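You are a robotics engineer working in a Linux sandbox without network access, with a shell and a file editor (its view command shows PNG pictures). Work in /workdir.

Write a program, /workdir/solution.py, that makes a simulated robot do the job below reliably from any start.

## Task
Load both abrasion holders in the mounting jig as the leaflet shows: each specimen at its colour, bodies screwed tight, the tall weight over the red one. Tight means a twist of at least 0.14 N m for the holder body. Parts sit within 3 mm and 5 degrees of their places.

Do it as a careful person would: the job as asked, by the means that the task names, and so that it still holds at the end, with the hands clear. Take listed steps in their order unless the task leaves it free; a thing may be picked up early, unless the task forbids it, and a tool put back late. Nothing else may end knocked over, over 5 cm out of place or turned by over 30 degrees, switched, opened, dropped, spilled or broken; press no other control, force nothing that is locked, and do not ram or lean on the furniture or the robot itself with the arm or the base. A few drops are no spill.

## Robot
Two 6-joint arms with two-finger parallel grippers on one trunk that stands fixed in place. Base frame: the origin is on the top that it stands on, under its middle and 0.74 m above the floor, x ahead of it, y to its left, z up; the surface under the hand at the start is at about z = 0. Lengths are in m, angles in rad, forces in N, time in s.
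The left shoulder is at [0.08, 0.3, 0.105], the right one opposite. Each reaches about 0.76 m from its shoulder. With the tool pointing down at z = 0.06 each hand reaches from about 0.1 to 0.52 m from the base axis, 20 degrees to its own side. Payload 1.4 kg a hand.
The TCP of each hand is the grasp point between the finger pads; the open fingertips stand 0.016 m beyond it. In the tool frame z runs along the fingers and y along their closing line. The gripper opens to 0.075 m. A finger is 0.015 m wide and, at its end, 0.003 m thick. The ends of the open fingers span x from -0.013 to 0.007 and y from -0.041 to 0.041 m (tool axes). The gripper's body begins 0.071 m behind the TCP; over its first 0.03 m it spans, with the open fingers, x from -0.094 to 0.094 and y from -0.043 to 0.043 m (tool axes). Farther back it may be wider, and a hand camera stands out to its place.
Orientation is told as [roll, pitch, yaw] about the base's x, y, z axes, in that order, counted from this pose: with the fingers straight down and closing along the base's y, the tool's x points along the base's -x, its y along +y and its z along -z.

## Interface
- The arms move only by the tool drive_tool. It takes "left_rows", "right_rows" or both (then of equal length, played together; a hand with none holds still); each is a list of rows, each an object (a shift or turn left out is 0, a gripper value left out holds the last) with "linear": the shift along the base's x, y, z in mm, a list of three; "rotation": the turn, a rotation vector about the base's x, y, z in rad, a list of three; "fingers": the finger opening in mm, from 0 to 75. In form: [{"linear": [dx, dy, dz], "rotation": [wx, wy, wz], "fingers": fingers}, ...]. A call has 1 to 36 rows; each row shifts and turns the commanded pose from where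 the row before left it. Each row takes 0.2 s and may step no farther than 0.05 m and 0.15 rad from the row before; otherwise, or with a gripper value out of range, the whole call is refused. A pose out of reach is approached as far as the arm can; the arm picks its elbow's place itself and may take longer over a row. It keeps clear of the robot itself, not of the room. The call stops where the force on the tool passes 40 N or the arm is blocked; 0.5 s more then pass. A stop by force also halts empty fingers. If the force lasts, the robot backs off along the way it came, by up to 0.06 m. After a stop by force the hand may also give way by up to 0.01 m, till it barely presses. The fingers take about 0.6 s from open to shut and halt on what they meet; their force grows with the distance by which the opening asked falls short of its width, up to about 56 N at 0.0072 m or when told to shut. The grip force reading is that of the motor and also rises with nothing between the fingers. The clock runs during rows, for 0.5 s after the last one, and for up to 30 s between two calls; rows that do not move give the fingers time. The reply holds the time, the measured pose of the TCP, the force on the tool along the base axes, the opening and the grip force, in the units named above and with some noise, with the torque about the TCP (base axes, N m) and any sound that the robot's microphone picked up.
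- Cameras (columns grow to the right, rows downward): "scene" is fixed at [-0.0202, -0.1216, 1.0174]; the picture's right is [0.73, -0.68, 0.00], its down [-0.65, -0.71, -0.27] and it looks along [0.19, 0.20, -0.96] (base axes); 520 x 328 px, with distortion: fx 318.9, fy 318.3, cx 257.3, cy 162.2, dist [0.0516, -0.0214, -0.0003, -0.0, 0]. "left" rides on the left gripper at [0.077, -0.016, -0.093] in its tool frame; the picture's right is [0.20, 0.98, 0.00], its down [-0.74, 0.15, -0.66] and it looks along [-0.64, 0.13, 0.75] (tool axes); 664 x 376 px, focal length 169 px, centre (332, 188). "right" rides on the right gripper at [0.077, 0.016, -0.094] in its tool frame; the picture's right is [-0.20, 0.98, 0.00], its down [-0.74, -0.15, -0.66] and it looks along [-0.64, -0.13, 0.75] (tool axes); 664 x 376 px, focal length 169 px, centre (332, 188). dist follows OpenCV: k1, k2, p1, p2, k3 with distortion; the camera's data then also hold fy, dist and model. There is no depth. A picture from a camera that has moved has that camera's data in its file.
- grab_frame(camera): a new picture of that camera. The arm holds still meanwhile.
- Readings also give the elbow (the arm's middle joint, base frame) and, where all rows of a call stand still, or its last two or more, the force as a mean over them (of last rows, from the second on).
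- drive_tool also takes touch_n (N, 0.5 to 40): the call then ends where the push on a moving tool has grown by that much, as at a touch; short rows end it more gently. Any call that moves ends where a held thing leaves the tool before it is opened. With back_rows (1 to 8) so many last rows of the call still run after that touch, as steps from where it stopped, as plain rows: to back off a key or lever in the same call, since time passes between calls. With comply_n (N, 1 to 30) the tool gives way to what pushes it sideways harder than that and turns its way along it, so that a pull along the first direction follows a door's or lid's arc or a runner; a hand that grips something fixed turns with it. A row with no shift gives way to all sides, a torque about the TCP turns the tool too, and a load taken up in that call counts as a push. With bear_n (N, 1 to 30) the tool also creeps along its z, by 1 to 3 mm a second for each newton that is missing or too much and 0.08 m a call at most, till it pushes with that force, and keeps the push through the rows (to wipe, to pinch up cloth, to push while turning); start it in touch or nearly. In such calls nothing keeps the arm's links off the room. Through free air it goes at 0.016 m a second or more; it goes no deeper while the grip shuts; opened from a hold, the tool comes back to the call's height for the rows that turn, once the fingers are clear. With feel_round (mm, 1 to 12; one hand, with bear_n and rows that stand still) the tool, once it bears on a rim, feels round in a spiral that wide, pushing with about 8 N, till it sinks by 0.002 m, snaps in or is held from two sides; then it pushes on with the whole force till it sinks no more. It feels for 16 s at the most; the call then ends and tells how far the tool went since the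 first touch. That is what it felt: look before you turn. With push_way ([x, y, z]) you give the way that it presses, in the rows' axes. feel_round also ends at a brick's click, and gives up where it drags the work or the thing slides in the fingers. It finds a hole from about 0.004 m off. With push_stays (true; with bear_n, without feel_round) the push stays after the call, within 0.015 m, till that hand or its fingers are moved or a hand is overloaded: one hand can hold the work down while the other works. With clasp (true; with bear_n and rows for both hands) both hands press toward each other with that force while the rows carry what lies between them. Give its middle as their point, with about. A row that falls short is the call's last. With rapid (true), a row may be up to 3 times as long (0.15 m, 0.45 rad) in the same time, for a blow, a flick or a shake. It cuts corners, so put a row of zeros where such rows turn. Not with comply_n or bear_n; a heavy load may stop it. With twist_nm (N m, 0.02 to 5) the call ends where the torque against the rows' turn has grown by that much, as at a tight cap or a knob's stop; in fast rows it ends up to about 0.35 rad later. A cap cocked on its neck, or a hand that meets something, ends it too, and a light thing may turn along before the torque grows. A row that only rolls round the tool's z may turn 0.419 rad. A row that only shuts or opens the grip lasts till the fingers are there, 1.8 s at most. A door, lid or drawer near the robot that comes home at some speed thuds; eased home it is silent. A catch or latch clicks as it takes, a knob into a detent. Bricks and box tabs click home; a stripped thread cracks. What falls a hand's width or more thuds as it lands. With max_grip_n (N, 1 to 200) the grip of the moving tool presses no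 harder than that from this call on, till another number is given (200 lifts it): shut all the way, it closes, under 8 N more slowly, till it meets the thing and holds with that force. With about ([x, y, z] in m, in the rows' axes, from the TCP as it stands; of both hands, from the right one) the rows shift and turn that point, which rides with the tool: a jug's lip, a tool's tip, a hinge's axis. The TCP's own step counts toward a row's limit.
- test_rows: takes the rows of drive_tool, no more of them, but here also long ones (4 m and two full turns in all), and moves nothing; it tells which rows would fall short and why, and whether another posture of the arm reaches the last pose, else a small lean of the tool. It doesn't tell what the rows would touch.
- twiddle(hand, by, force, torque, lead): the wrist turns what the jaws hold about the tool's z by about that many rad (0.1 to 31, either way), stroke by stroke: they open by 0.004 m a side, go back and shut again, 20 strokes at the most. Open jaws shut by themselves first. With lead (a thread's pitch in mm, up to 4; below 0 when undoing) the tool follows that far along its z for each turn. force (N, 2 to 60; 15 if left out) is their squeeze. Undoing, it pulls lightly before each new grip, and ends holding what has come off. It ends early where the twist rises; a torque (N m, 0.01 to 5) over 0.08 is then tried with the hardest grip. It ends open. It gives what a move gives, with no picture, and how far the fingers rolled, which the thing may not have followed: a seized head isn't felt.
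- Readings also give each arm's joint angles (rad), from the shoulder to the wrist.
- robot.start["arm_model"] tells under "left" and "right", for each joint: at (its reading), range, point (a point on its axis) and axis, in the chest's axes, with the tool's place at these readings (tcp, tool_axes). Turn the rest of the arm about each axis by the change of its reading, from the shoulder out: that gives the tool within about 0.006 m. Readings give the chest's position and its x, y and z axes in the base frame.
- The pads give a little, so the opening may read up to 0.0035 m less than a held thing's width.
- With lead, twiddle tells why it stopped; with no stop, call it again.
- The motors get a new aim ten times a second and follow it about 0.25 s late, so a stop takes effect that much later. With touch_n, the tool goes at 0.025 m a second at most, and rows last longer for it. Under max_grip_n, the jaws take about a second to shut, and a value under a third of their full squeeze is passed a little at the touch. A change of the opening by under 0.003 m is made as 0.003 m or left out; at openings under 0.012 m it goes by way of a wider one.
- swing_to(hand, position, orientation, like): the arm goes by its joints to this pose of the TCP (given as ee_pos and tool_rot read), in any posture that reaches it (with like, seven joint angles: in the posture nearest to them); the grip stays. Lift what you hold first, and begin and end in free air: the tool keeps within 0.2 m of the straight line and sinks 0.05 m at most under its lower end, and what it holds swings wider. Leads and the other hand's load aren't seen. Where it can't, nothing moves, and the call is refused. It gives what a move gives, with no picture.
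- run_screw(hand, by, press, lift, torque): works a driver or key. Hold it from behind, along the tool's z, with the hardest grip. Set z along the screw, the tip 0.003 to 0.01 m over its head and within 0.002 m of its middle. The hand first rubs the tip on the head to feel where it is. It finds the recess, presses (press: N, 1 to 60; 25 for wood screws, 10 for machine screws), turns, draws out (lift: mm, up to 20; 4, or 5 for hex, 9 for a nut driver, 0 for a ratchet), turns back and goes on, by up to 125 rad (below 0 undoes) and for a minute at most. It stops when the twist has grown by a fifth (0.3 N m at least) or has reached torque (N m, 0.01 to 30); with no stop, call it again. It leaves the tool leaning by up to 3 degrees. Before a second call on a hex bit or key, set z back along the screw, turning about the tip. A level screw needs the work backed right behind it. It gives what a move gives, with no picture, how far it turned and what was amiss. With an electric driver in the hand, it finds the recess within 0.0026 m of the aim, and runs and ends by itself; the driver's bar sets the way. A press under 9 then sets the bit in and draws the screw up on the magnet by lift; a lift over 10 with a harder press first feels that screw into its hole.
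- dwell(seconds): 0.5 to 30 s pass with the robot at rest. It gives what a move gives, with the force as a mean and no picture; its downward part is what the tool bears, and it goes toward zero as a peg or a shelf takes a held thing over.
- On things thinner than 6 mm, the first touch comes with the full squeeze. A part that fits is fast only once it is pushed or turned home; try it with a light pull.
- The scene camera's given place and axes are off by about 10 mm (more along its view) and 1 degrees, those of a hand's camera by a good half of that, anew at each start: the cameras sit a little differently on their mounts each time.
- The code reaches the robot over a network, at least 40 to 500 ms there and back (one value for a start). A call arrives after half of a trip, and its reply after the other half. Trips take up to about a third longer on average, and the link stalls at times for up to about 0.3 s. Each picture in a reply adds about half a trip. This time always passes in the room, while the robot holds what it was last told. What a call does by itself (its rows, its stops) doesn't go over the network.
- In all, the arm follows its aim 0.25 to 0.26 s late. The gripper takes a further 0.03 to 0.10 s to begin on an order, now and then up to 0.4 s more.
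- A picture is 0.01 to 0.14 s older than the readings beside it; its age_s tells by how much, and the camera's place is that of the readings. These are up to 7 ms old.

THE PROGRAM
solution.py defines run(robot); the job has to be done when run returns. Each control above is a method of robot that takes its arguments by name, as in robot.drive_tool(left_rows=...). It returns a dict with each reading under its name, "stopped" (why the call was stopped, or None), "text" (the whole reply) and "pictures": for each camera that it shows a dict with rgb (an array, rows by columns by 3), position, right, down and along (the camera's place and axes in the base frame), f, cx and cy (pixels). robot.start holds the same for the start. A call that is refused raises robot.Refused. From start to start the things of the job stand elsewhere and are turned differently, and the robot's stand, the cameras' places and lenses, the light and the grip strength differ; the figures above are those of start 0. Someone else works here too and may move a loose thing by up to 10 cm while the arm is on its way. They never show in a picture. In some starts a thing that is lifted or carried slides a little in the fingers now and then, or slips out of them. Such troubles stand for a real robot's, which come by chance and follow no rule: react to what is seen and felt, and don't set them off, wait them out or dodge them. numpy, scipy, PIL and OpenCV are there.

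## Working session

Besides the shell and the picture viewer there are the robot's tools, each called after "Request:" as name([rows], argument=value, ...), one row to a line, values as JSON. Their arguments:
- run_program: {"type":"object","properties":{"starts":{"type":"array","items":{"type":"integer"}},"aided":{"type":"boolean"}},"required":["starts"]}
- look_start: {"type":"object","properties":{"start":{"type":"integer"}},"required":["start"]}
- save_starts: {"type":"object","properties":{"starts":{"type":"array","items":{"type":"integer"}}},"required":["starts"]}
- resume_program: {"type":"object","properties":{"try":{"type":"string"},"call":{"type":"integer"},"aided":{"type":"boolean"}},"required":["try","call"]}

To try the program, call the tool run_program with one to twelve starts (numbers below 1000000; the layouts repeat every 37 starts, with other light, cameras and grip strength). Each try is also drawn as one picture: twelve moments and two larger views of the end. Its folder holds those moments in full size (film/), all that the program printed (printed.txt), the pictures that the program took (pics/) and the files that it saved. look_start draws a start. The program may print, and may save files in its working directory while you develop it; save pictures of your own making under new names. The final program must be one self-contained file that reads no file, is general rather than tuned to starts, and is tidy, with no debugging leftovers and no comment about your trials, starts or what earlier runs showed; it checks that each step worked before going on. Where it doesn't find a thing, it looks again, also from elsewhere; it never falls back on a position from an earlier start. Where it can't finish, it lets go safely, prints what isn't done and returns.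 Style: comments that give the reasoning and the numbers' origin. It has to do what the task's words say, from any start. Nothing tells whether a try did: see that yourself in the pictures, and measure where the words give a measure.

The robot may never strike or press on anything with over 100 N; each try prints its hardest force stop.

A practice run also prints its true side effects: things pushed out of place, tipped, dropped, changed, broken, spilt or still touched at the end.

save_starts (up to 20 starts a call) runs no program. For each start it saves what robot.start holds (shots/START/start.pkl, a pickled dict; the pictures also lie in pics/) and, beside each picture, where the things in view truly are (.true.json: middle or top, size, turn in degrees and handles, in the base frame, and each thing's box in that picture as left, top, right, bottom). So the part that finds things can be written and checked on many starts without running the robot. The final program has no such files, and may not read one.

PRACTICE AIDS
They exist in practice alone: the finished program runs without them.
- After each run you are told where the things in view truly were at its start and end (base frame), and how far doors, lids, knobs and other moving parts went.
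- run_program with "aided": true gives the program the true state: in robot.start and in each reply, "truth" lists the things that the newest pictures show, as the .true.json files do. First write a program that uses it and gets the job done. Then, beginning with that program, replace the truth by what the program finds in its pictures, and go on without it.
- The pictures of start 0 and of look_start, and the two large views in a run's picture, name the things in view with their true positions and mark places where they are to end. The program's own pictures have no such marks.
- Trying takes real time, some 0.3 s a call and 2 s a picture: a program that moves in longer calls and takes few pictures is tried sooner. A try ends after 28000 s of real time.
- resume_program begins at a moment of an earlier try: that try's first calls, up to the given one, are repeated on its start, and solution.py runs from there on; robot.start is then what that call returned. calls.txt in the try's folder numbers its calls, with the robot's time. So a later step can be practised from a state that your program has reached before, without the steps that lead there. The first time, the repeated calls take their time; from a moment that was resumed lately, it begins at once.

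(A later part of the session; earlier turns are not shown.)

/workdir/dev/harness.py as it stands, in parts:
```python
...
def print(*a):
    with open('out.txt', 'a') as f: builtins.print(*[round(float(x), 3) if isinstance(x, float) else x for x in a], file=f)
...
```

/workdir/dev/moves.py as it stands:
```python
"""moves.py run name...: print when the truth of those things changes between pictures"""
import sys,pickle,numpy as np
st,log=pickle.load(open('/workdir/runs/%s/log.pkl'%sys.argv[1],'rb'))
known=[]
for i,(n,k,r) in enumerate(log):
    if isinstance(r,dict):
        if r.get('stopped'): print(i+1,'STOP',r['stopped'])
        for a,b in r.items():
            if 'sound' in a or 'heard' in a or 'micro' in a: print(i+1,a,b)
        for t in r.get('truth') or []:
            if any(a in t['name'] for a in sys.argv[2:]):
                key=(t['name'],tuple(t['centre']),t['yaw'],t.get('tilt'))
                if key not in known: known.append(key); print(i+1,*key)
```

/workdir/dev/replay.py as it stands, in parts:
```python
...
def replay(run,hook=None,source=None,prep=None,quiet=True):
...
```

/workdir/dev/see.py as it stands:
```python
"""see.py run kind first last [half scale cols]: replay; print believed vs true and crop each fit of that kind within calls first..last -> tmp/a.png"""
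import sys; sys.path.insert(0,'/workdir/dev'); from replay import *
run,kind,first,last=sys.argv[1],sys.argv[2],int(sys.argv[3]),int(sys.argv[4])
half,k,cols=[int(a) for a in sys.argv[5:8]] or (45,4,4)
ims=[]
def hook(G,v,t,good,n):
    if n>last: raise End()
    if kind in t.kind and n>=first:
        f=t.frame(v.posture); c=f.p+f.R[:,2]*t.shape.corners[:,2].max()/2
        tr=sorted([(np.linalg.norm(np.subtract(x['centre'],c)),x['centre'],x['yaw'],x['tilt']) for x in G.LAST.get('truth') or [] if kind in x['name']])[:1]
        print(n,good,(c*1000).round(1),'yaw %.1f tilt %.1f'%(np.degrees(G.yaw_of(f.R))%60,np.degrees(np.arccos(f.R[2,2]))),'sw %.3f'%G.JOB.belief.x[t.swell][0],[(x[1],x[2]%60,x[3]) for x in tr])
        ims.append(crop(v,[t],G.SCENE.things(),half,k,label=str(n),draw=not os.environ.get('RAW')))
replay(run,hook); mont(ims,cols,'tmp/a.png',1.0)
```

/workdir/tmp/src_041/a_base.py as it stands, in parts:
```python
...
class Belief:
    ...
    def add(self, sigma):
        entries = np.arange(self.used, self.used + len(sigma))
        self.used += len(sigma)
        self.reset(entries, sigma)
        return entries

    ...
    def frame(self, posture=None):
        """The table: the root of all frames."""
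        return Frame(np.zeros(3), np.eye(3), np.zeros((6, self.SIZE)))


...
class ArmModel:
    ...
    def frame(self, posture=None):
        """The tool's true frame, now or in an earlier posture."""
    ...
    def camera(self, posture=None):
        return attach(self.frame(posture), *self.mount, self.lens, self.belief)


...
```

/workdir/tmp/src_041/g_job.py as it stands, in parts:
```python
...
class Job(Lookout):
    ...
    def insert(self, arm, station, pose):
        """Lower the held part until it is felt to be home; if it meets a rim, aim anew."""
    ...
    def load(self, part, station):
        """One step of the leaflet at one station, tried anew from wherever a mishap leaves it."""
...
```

```bash
cd /workdir && sed -n 121,166p runs/042_start37/out.txt | cut -c1-120; python dev/moves.py 042_start37 "blue spec" "holder ring" | head -40; python dev/see.py 042_start37 spec 118 140 50 4 4
```

```text
== ck 110 ('specimen', 0)
  choose specimen 0 left 0.565 take 0.564 tilt 0.0 0 0.008 None
      fit board 1.18 147 1.6
      fit specimen 1.26 56 1.0
      fit board 1.28 150 1.1
      fit specimen 1.18 56 0.4
      fit board 1.27 151 0.9
      fit specimen 1.09 56 1.2
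      settle left [-0.7 -0.5 -2.8 -1.2  4.4 -0.3]
      settle left [ 0.  -0.3  0.4  1.2 -3.2 -0.6]
      fit board 1.23 145 1.0
      fit specimen 1.02 55 0.7
      settle left [ 0.3 -0.   1.1  1.9 -3.5  0.1]
      fit board 1.22 145 0.6
      fit specimen 1.01 55 0.4
   gripped specimen 0.037 2.4
      fit board 1.28 143 0.9
      fit specimen 1.03 42 1.6
      fit jig 1.22 242 1.7
      fit board 1.28 159 0.8
      fit specimen 0.78 42 1.7
      fit ring 0.87 90 2.6
      WIDE 0 ring 1.06 94 2.7
      fit jig 1.20 231 2.6
      fit board 1.30 156 1.1
      fit specimen 0.98 42 1.3
      settle left [-0.8  0.3 -0.3  5.3  6.  -5.8]
      settle left [-0.6  0.3 -0.5  4.2  4.5 -9.9]
      settle left [  0.4  -0.2  -0.6   3.9   4.  -10.1]
      fit jig 1.20 230 1.8
      fit board 1.29 156 0.9
      fit specimen 0.98 42 1.1
      settle left [ 0.1 -0.  -0.3  6.9  7.  -9.8]
      fit jig 1.19 248 1.0
      fit board 1.27 169 1.0
      fit ring 1.09 106 0.9
    placed specimen True 2.0 0.0
      fit jig 1.08 249 1.4
      fit board 1.25 145 1.3
    shown 0.73046875
      settle left [ 1.1 -1.  -8.8 -2.9  0.8  2.6]
      settle left [ -0.2   0.5  -1.5  -7.2 -14.4  -3.3]
    tamped specimen 15.976
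    tamped specimen 14.963
    tamped specimen 14.583
    tamped specimen 13.238
1 holder ring (0.172, 0.38, 0.008) -178.0 0
1 blue specimen disc (0.353, 0.408, 0.021) -91.0 0
1 holder ring (0.145, 0.185, 0.008) -128.0 0
70 holder ring (0.173, 0.38, 0.036) -178.0 1
72 holder ring (0.173, 0.38, 0.036) -178.0 0
73 holder ring (0.286, 0.164, 0.041) 29.0 2
75 holder ring (0.291, 0.162, 0.032) 29.0 1
77 holder ring (0.291, 0.163, 0.032) 29.0 1
79 holder ring (0.289, 0.165, 0.024) 29.0 2
80 holder ring (0.29, 0.165, 0.023) 29.0 2
82 holder ring (0.29, 0.165, 0.02) 29.0 0
98 holder ring (0.145, 0.184, 0.037) -128.0 0
101 holder ring (0.29, 0.057, 0.041) 151.0 1
103 holder ring (0.291, 0.055, 0.031) 151.0 0
104 holder ring (0.291, 0.054, 0.031) 151.0 0
105 holder ring (0.29, 0.056, 0.024) 150.0 1
106 holder ring (0.29, 0.055, 0.02) 150.0 1
108 holder ring (0.29, 0.055, 0.02) 150.0 0
124 blue specimen disc (0.353, 0.408, 0.045) -91.0 0
126 blue specimen disc (0.354, 0.408, 0.045) -91.0 0
127 blue specimen disc (0.288, 0.165, 0.046) -135.0 1
129 blue specimen disc (0.288, 0.165, 0.038) -135.0 1
131 blue specimen disc (0.288, 0.165, 0.038) -134.0 1
132 blue specimen disc (0.287, 0.166, 0.038) -134.0 1
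134 blue specimen disc (0.288, 0.166, 0.023) -131.0 30
143 blue specimen disc (0.288, 0.166, 0.022) -131.0 29
144 blue specimen disc (0.288, 0.165, 0.022) -131.0 28
145 blue specimen disc (0.288, 0.165, 0.022) -129.0 27
169 holder ring (0.29, 0.165, 0.02) 30.0 0
169 blue specimen disc (0.287, 0.165, 0.022) -128.0 27
193 holder ring (0.289, 0.165, 0.02) 30.0 0
207 blue specimen disc (0.287, 0.165, 0.022) -127.0 27
291 blue specimen disc (0.287, 0.166, 0.022) -129.0 29
373 blue specimen disc (0.287, 0.166, 0.022) -129.0 27
374 blue specimen disc (0.287, 0.166, 0.022) -129.0 25
375 blue specimen disc (0.287, 0.166, 0.021) -129.0 24
376 blue specimen disc (0.287, 0.166, 0.021) -128.0 24
377 blue specimen disc (0.287, 0.166, 0.022) -128.0 24
378 blue specimen disc (0.287, 0.166, 0.021) -127.0 24
380 blue specimen disc (0.287, 0.166, 0.022) -127.0 24
118 True [345.2 414.1  21. ] yaw 29.8 tilt 0.0 sw -0.013 [([0.353, 0.408, 0.021], 29.0, 0)]
121 True [345.1 414.1  21. ] yaw 29.8 tilt 0.0 sw -0.014 [([0.353, 0.408, 0.021], 29.0, 0)]
122 True [345.1 414.1  21. ] yaw 29.8 tilt 0.0 sw -0.014 [([0.353, 0.408, 0.021], 29.0, 0)]
125 True [345.8 414.7  45.1] yaw 29.8 tilt 0.6 sw -0.011 [([0.353, 0.408, 0.045], 29.0, 0)]
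128 True [284.2 170.5  45.5] yaw 46.0 tilt 0.9 sw -0.011 [([0.288, 0.165, 0.046], 45.0, 1)]
130 True [283.9 170.3  38.1] yaw 46.3 tilt 0.5 sw -0.011 [([0.288, 0.165, 0.038], 45.0, 1)]
133 True [283.  170.7  38.1] yaw 46.5 tilt 0.6 sw -0.011 [([0.287, 0.166, 0.038], 46.0, 1)]
```

```bash
cd /workdir && sed -n 185,226p runs/042_start40/out.txt | cut -c1-120; python dev/moves.py 042_start40 "red spec" "holder ring" | head -40; cat dev/inhand.py
```

```text
== ck 157 ('specimen', 1)
  choose specimen 1 left 0.593 take 0.591 tilt 0.0 0 0.008 None
      fit board 0.93 136 1.4
      fit specimen 1.26 55 0.8
      fit board 1.05 124 2.6
      fit specimen 1.15 56 1.2
      fit board 1.06 124 0.8
      fit specimen 1.18 54 0.9
      settle left [-0.5  0.2 -2.5  0.9  1.3  1.6]
      settle left [-0.1  0.   0.2  3.  -5.1  5.1]
      fit board 1.10 123 1.4
      fit specimen 1.03 54 0.9
      settle left [ 0.3 -0.2  0.2  1.4 -4.7  5.7]
      fit board 1.10 123 0.5
      fit specimen 1.02 54 0.5
   gripped specimen 0.037 2.4
      fit board 1.08 126 0.6
      fit specimen 1.06 42 1.0
      fit jig 1.18 202 2.7
      fit specimen 0.89 42 1.0
      fit ring 0.79 100 2.0
      WIDE 0 ring 0.96 99 1.8
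      fit jig 1.19 194 1.7
      fit specimen 0.71 42 0.4
      settle left [ 2.1  0.2  0.1 -1.1 -2.5 -1. ]
      settle left [-0.  -0.6  0.3 -0.5  1.7 33.7]
      settle left [-0.7  0.3  0.4  2.   4.4 27.1]
      settle left [ 0.  -0.1  0.3 -0.1  2.6 22. ]
      fit jig 1.22 191 3.8
      fit specimen 0.96 42 2.1
      settle left [-0.2  0.   0.6  3.2  8.4 21.6]
      fit jig 1.18 212 1.0
      fit ring 0.99 101 0.8
    placed specimen True 2.0 0.0
      fit jig 1.12 186 1.6
    shown 0.74121094
      settle left [ 0.5 -2.  -8.2 -9.1 -2.6 -4.4]
      settle left [ -0.1  -0.1  -1.    3.1   2.7 -28. ]
    tamped specimen 16.77
    tamped specimen 15.098
    tamped specimen 14.245
    tamped specimen 8.996
1 holder ring (0.195, 0.186, 0.008) 156.0 0
1 holder ring (0.416, 0.186, 0.008) 122.0 0
1 red specimen disc (0.285, 0.382, 0.021) -73.0 0
69 holder ring (0.416, 0.187, 0.008) 122.0 0
70 holder ring (0.415, 0.186, 0.035) 122.0 0
71 holder ring (0.416, 0.186, 0.035) 122.0 0
73 holder ring (0.338, 0.166, 0.041) 150.0 1
75 holder ring (0.341, 0.164, 0.031) 150.0 3
77 holder ring (0.342, 0.164, 0.031) 150.0 3
79 holder ring (0.34, 0.165, 0.022) 150.0 2
81 holder ring (0.34, 0.165, 0.02) 150.0 0
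96 holder ring (0.195, 0.185, 0.008) 156.0 0
97 holder ring (0.193, 0.186, 0.036) 156.0 0
100 holder ring (0.342, 0.055, 0.043) 91.0 0
102 holder ring (0.34, 0.056, 0.03) 90.0 1
104 holder ring (0.341, 0.054, 0.031) 90.0 1
106 holder ring (0.34, 0.054, 0.024) 90.0 1
107 holder ring (0.34, 0.055, 0.023) 90.0 1
108 holder ring (0.34, 0.055, 0.02) 90.0 1
110 holder ring (0.34, 0.055, 0.02) 90.0 0
170 red specimen disc (0.285, 0.383, 0.021) -74.0 0
171 red specimen disc (0.285, 0.384, 0.045) -74.0 0
174 red specimen disc (0.338, 0.053, 0.047) -166.0 0
176 red specimen disc (0.334, 0.057, 0.037) -166.0 0
178 red specimen disc (0.337, 0.058, 0.037) -168.0 0
179 red specimen disc (0.337, 0.057, 0.037) -167.0 1
182 red specimen disc (0.337, 0.057, 0.022) -163.0 30
196 holder ring (0.339, 0.055, 0.02) 90.0 0
196 red specimen disc (0.337, 0.056, 0.022) -163.0 30
198 red specimen disc (0.337, 0.056, 0.022) -162.0 30
199 red specimen disc (0.338, 0.057, 0.022) -162.0 30
200 red specimen disc (0.337, 0.057, 0.022) -162.0 31
204 red specimen disc (0.337, 0.057, 0.022) -162.0 32
213 red specimen disc (0.337, 0.057, 0.022) -161.0 31
215 red specimen disc (0.337, 0.057, 0.022) -161.0 32
238 red specimen disc (0.337, 0.056, 0.022) -161.0 31
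240 red specimen disc (0.337, 0.056, 0.022) -160.0 31
262 red specimen disc (0.337, 0.056, 0.022) -159.0 31
303 red specimen disc (0.337, 0.056, 0.022) -158.0 31
400 red specimen disc (0.337, 0.057, 0.022) -158.0 31
"""inhand.py run...: believed minus true place (mm; along the camera's bearing, across, up) of held parts, relative to the last placed ring or the board"""
import sys; sys.path.insert(0,'/workdir/dev'); from replay import *
NAMES={'ring':'ring','specimen':'specimen disc','foam':'foam','insert':'insert','body':'body','spindle':'spindle','low weight':'low','tall weight':'tall'}
def go(run):
    known={}; rows=[]
    def hook(G,v,t,good,n):
        if t.parent not in getattr(G,'JOB',G.SCENE).arms: return
        tr=G.LAST.get('truth') or []
        f=t.frame(v.posture); c=f.p+f.R[:,2]*t.shape.corners[:,2].max()/2
        near=lambda name,c:min([x for x in tr if name in x['name']],key=lambda x:np.linalg.norm(np.subtract(x['centre'],c)),default=None)
        x=near(NAMES[t.kind],c)
        rings=[s[0] for s in G.JOB.stacks if s]
        if not x or not rings: return
        ring=min(rings,key=lambda r:np.linalg.norm(r.frame().p-c)); rp=ring.frame().p+[0,0,.008]
        if np.linalg.norm((rp-c)[:2])>0.03: return
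        y=near('ring',rp)
        if y and np.linalg.norm(np.subtract(y['centre'],rp))<0.02: known[ring]=np.array(y['centre'])
        if ring not in known: return
        e=((c-rp)-(np.array(x['centre'])-known[ring]))*1000
        w=G.unit((c-v.camera().p)*[1,1,0]); tool=t.parent.frame(v.posture)
        rows.append((t,n,np.arccos(-tool.R[2,2]),e@w,np.cross(w,e)[2],e[2],np.degrees(np.arccos(min(1,f.R[2,2])))-x['tilt']))
    replay(run,hook)
    last=None
    for r in rows:
        if r[0] is not last: print('\n%s %-11s %d tilt %.2f:'%(run[-6:],r[0].kind,r[1],r[2]),end=''); k=0
        k+=1; last=r[0]
        if k<5: print('  [%4.1f %4.1f %4.1f|%2.0f]'%r[3:],end='')
    print()
for run in sys.argv[1:]: go(run)
```

```bash
cd /workdir && python dev/see.py 042_start37 ring 78 140 60 3 4; cp tmp/a.png tmp/b.png; python dev/see.py 042_start40 ring 104 186 60 3 4
```

```text
78 True [288.2 167.8  31.3] yaw 30.8 tilt 2.5 sw -0.001 [([0.291, 0.163, 0.032], 29.0, 1)]
84 True [286.7 169.9  19.6] yaw 30.9 tilt 0.0 sw -0.006 [([0.29, 0.165, 0.02], 29.0, 0)]
88 True [140.9 186.6   7.6] yaw 52.6 tilt nan sw -0.004 [([0.145, 0.185, 0.008], 52.0, 0)]
90 True [140.9 186.5   7.6] yaw 52.6 tilt 0.0 sw -0.004 [([0.145, 0.185, 0.008], 52.0, 0)]
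92 True [140.9 186.6   7.6] yaw 52.5 tilt nan sw -0.003 [([0.145, 0.185, 0.008], 52.0, 0)]
95 True [140.9 186.6   7.6] yaw 52.4 tilt 0.0 sw -0.002 [([0.145, 0.185, 0.008], 52.0, 0)]
96 True [140.9 186.6   7.6] yaw 52.4 tilt 0.0 sw -0.001 [([0.145, 0.185, 0.008], 52.0, 0)]
99 True [141.3 186.3  36.6] yaw 52.0 tilt 0.5 sw -0.002 [([0.145, 0.184, 0.037], 52.0, 0)]
102 True [288.1  60.2  40. ] yaw 31.3 tilt 0.3 sw -0.002 [([0.29, 0.057, 0.041], 31.0, 1)]
104 True [289.6  58.1  29.7] yaw 31.1 tilt 1.9 sw -0.003 [([0.291, 0.054, 0.031], 31.0, 0)]
110 True [288.1  59.4  19.6] yaw 31.0 tilt 0.0 sw -0.011 [([0.29, 0.055, 0.02], 30.0, 0)]
128 True [283.1 170.6  19.6] yaw 36.6 tilt 0.0 sw -0.005 [([0.29, 0.165, 0.02], 29.0, 0)]
136 True [283.4 170.4  19.6] yaw 36.0 tilt 0.0 sw -0.004 [([0.29, 0.165, 0.02], 29.0, 0)]

105 True [334.5  53.7  30.7] yaw 29.9 tilt 1.9 sw -0.003 [([0.341, 0.054, 0.031], 30.0, 1)]
112 True [333.7  55.1  19.6] yaw 29.3 tilt 0.0 sw -0.014 [([0.34, 0.055, 0.02], 30.0, 0)]
131 True [334.2 165.3  19.6] yaw 29.7 tilt 0.0 sw 0.001 [([0.34, 0.165, 0.02], 30.0, 0)]
149 True [333.8 164.3  19.6] yaw 30.1 tilt 0.0 sw 0.004 [([0.34, 0.165, 0.02], 30.0, 0)]
175 True [330.7  56.8  19.6] yaw 29.6 tilt 0.0 sw -0.014 [([0.34, 0.055, 0.02], 30.0, 0)]
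184 True [330.8  56.8  19.6] yaw 30.4 tilt 0.0 sw -0.013 [([0.34, 0.055, 0.02], 30.0, 0)]
/workdir/dev/see.py:11: RuntimeWarning: invalid value encountered in arccos
  print(n,good,(c*1000).round(1),'yaw %.1f tilt %.1f'%(np.degrees(G.yaw_of(f.R))%60,np.degrees(np.arccos(f.R[2,2]))),'sw %.3f'%G.JOB.belief.x[t.swell][0],[(x[1],x[2]%60,x[3]) for x in tr])
```

View /workdir/tmp/b.png

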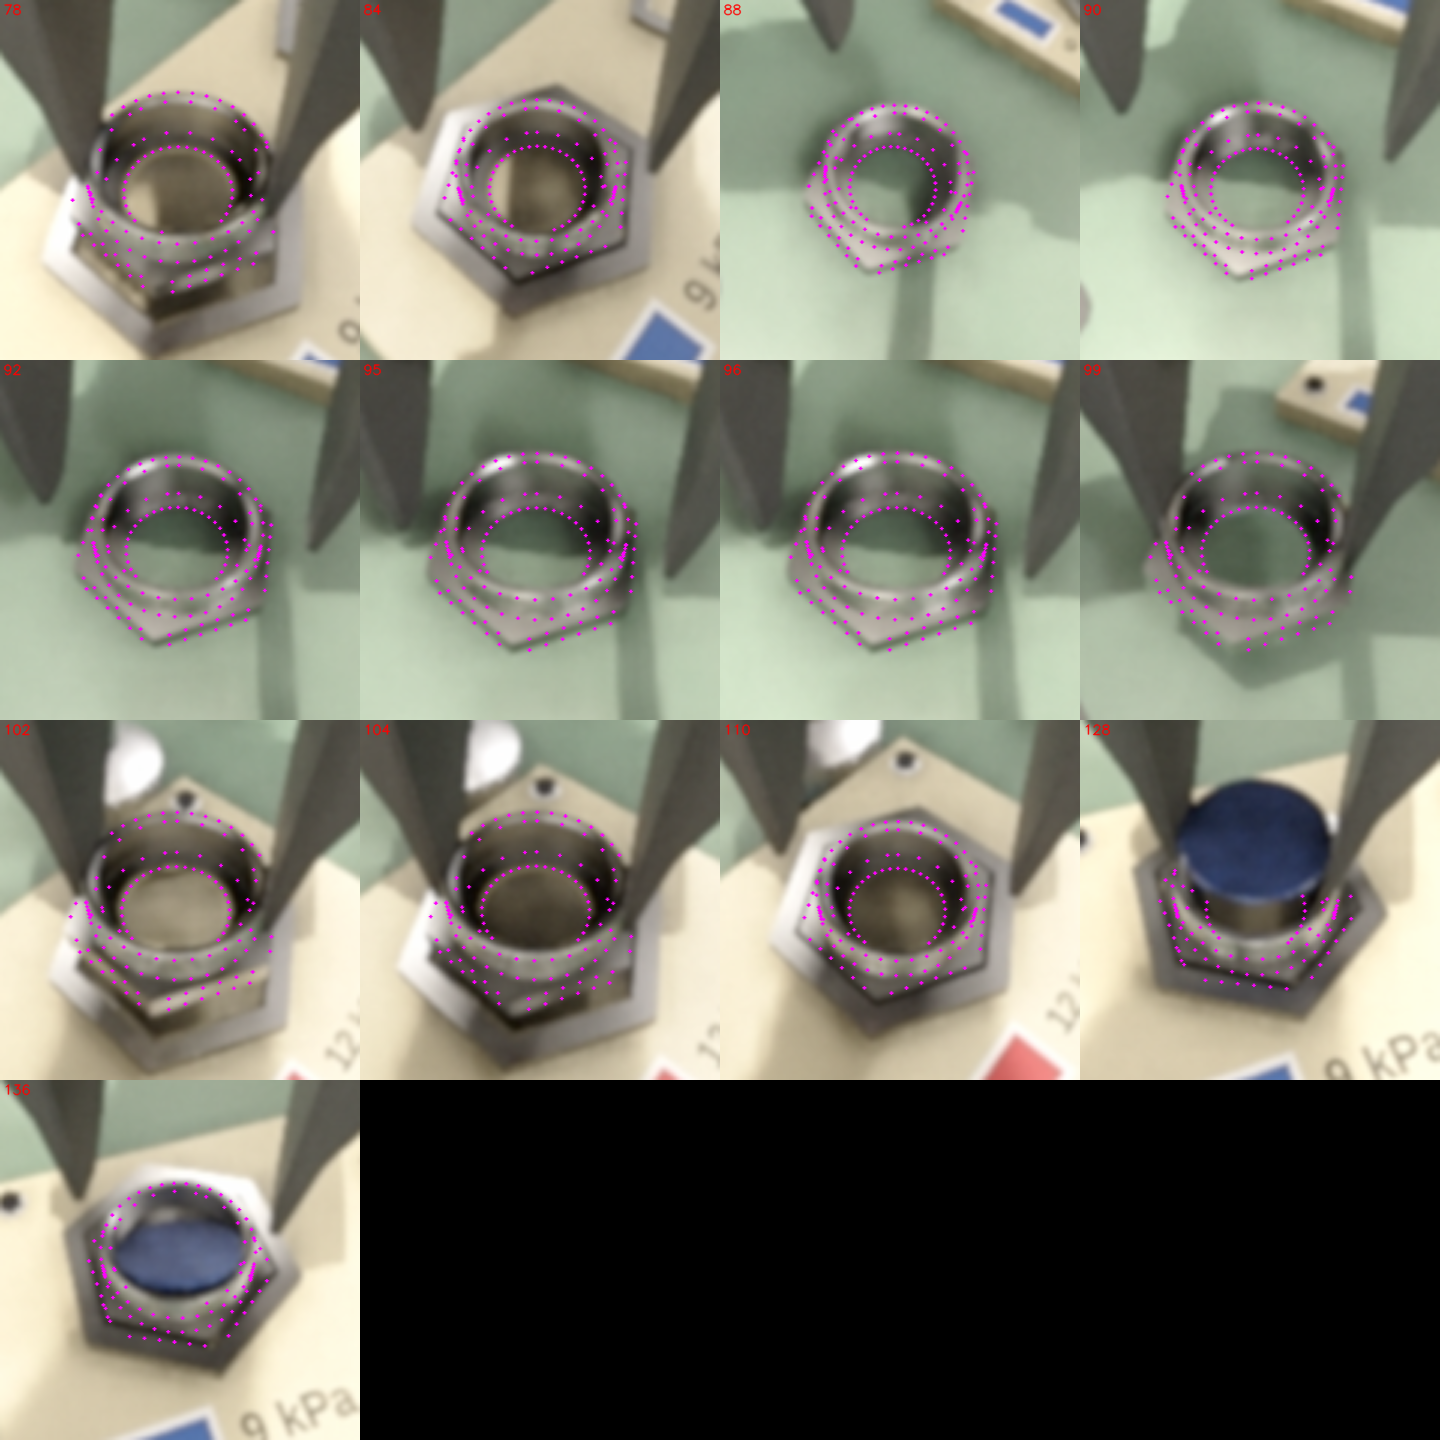

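```bash
cd /workdir
mkdir -p tmp/rel && cat > dev/rel.py <<'E'
"""rel.py run: record believed frames and the truth at every locate -> tmp/rel/run.pkl"""
import sys; sys.path.insert(0,'/workdir/dev'); from replay import *
run=sys.argv[1]; rows=[]
def hook(G,v,t,good,n):
    if not hasattr(G,'JOB'): return
    J=G.JOB; f=lambda t:t.frame(v.posture)[:2] if t.parent else None
    rows.append(dict(n=n,kind=t.kind,good=good,held=t.parent in J.arms,own=f(t),top=t.shape.corners[:,2].max(),jig=f(J.scene.jig),stacks=[[(p.kind,f(p)) for p in s] for s in J.stacks],
        cam=v.camera().p,tool=v.arm.frame(v.posture)[:2],arm=v.arm.name,truth=G.LAST.get('truth') or [],who=[sys._getframe(i).f_code.co_name for i in range(2,7)]))
replay(run,hook); pickle.dump(rows,open('tmp/rel/%s.pkl'%run,'wb')); print(run,len(rows))
E
export OMP_NUM_THREADS=1 OPENBLAS_NUM_THREADS=1; (ls runs | grep -E "^(040|041|042)" | xargs -P2 -n1 python dev/rel.py > tmp/rel.log 2>&1 &) ; python - <<'E'
import pickle,glob,numpy as np,collections
C=collections.Counter(); Y=collections.Counter()
for f in sorted(glob.glob('runs/04*/log.pkl')):
    st,log=pickle.load(open(f,'rb')); seen=set()
    for n,k,r in log:
        if isinstance(r,dict):
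            for t in r.get('truth') or []:
                if t['name']=='holder ring' and t['centre'][2]==0.02 and t['tilt']==0: seen.add((tuple(t['centre']),t['yaw'])); size=t['size']
    for c,y in seen: C[(round(c[0]*1000+25)%50-25+10,round(c[1]*1000)%10-5)]+=1; Y[y%60]+=1
print(size,sorted(C.items()),sorted(Y.items()))
print({t['name']:t['size'] for t in st['truth']})
E
```

```text
[0.05, 0.058, 0.016] [((-1, 0), 8), ((0, -1), 1), ((0, 0), 108)] [(28.0, 33), (29.0, 33), (30.0, 41), (31.0, 10)]
{'holder ring': [0.05, 0.058, 0.016], 'blue specimen disc': [0.038, 0.038, 0.002], 'foam disc': [0.038, 0.038, 0.003], 'holder insert': [0.038, 0.038, 0.02], 'holder spindle': [0.018, 0.018, 0.095], 'low loading weight': [0.054, 0.051, 0.02], 'red specimen disc': [0.038, 0.038, 0.002], 'tall loading weight': [0.054, 0.051, 0.031], 'holder body': [0.055, 0.055, 0.048], 'specimen board': [0.18, 0.12, 0.034], 'leaflet': [0.42, 0.193, 0.265]}
```

```bash
cd /workdir && sleep 560; cat tmp/rel.log | wc -l
```

```text
22
```

```bash
cd /workdir && for i in $(seq 56); do pgrep -f dev/rel.py >/dev/null || break; sleep 10; done; ls tmp/rel | wc -l
cat > tmp/r1.py <<'E'
import pickle,glob,numpy as np
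np.set_printoptions(precision=2,suppress=True,linewidth=200)
NAMES={'ring':'ring','specimen':'specimen disc','foam':'foam','insert':'insert','body':'body'}
POCK=np.array([[-55,8,12],[55,8,12]])*1e-3
out={}; RO=[]
for f in sorted(glob.glob('tmp/rel/*.pkl')):
    rows=pickle.load(open(f,'rb')); first={}; count={}
    for r in rows:
        jp,jR=r['jig']
        for s,st in enumerate(r['stacks']):
            if st and r['kind']=='ring' and not r['held'] and np.allclose(r['own'][0],st[0][1][0]):
                o=(st[0][1][0]-jp)@jR-POCK[s]
                if s not in first: first[s]=o; w=(st[0][1][0]-r['cam'])[:2]; w/=np.linalg.norm(w); oo=(jR@o)[:2]; RO.append([*(o[:2]*1000),s,oo@w*1000])
        if not r['held'] or r['kind'] not in NAMES or 'line_up' not in r['who']: continue
        p,R=r['own']; c=p+R[:,2]*r['top']/2
        pk=jp+POCK@jR.T; s=np.linalg.norm(pk-c,axis=1).argmin()
        x=min([x for x in r['truth'] if NAMES[r['kind']] in x['name']],key=lambda x:np.linalg.norm(np.subtract(x['centre'],c)),default=None)
        if not x or np.linalg.norm(np.subtract(x['centre'],c))>0.02: continue
        count[r['kind'],s]=count.get((r['kind'],s),0)+1
        if count[r['kind'],s]>3: continue
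        tp=np.array([round(x['centre'][0]/.05+.2)*.05-.01,round(x['centre'][1]/.01-.5)*.01+.005])
        true=np.array(x['centre'][:2])-tp
        w=(c-r['cam'])[:2]; w/=np.linalg.norm(w); W=np.array([w,[-w[1],w[0]]])
        ring=r['stacks'][s][0][1][0] if r['stacks'][s] else pk[s]
        es=[W@((c-g)[:2]-true)*1000 for g in (ring,pk[s]+jR@first.get(s,np.zeros(3)),pk[s])]
        out.setdefault(r['kind'],[]).append((f[8:-4],s,count[r['kind'],s],np.array(es),((c-pk[s])[:2]-true)*1000))
RO=np.array(RO); print('ring after placing rel. pocket (x,y,along view) mean',RO[RO[:,2]==0].mean(0),RO[RO[:,2]==1].mean(0),'sd',RO.std(0))
for k,v in out.items():
    E=np.array([x[3] for x in v]); print(k,len(E))
    for i,name in enumerate(('current','first fit','pocket')): print('   %-10s mean'%name,E[:,i].mean(0),'sd',E[:,i].std(0),'rms %.2f'%np.sqrt((E[:,i]**2).sum(1).mean()),'top',np.sort(np.linalg.norm(E[:,i],axis=1))[::-1][:9:2])
    print('   table axes',np.mean([x[4] for x in v],0))
pickle.dump(out,open('tmp/r1.pkl','wb'))
E
python tmp/r1.py
```

```text
18
ring after placing rel. pocket (x,y,along view) mean [-0.23 -0.32  0.   -0.35] [-0.08 -0.27  1.   -0.34] sd [0.39 0.39 0.5  0.4 ]
ring 80
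   current    mean [0.21 0.03] sd [0.46 0.35] rms 0.62 top [1.46 1.27 1.05 1.   0.96]
   first fit  mean [0.21 0.03] sd [0.46 0.35] rms 0.62 top [1.46 1.27 1.05 1.   0.96]
   pocket     mean [0.21 0.03] sd [0.46 0.35] rms 0.62 top [1.46 1.27 1.05 1.   0.96]
   table axes [ 0.17 -0.11]
specimen 86
   current    mean [ 0.12 -0.11] sd [0.96 1.1 ] rms 1.47 top [9.24 3.76 2.82 1.83 1.4 ]
   first fit  mean [-0.21 -0.07] sd [0.73 1.1 ] rms 1.33 top [9.4  1.99 1.44 1.35 1.34]
   pocket     mean [-0.42 -0.07] sd [0.54 0.97] rms 1.19 top [9.05 1.18 0.98 0.92 0.9 ]
   table axes [-0.34  0.11]
foam 91
   current    mean [0.71 0.1 ] sd [0.98 0.5 ] rms 1.31 top [4.28 3.84 3.07 2.2  1.94]
   first fit  mean [0.31 0.12] sd [0.63 0.5 ] rms 0.87 top [2.53 1.89 1.4  1.3  1.28]
   pocket     mean [0.03 0.04] sd [0.44 0.35] rms 0.57 top [1.49 1.04 0.96 0.92 0.88]
   table axes [ 0.04 -0.01]
insert 88
   current    mean [ 0.91 -0.12] sd [0.91 0.62] rms 1.43 top [4.79 4.4  3.36 2.24 1.76]
   first fit  mean [ 0.73 -0.31] sd [0.54 0.49] rms 1.08 top [2.09 1.84 1.75 1.7  1.61]
   pocket     mean [ 0.48 -0.07] sd [0.42 0.33] rms 0.73 top [1.63 1.41 1.22 1.17 1.14]
   table axes [0.38 0.04]
body 74
   current    mean [1.2  0.02] sd [1.1  0.72] rms 1.79 top [3.79 3.58 3.18 3.08 3.04]
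   first fit  mean [ 0.42 -0.22] sd [0.5 0.5] rms 0.85 top [1.99 1.62 1.41 1.35 1.27]
   pocket     mean [ 0.17 -0.01] sd [0.36 0.3 ] rms 0.50 top [1.23 0.86 0.76 0.75 0.66]
   table axes [0.13 0.05]
```

```bash
cd /workdir && ls && wc -l src/* && cat dev/build.py
```

```text
dev
pics
runs
shots
solution.py
src
start0
tmp
   252 src/a_base.py
   199 src/b_shapes.py
   302 src/c_vision.py
   286 src/d_scene.py
   214 src/e_arm.py
   185 src/f_plan.py
   677 src/g_job.py
  2115 total
import sys,glob,re
main=sys.argv[1] if len(sys.argv)>1 else None
src=''
for f in sorted(glob.glob('/workdir/src/[a-z]_*.py')):
    t=open(f).read()
    t=re.sub(r'^from [a-z]_\w+ import \*.*\n','',t,flags=re.M)
    if main=='final': t=''.join(l for l in t.splitlines(True) if not l.rstrip().endswith('# dev'))
    src+=t
if main!='final':
    if main: src+='\n\n'+open(main).read()
    src+='\n\n'+open('/workdir/dev/harness.py').read()
open('/workdir/solution.py','w').write(src); compile(src,'solution.py','exec'); print(len(src.splitlines()),'lines')
```

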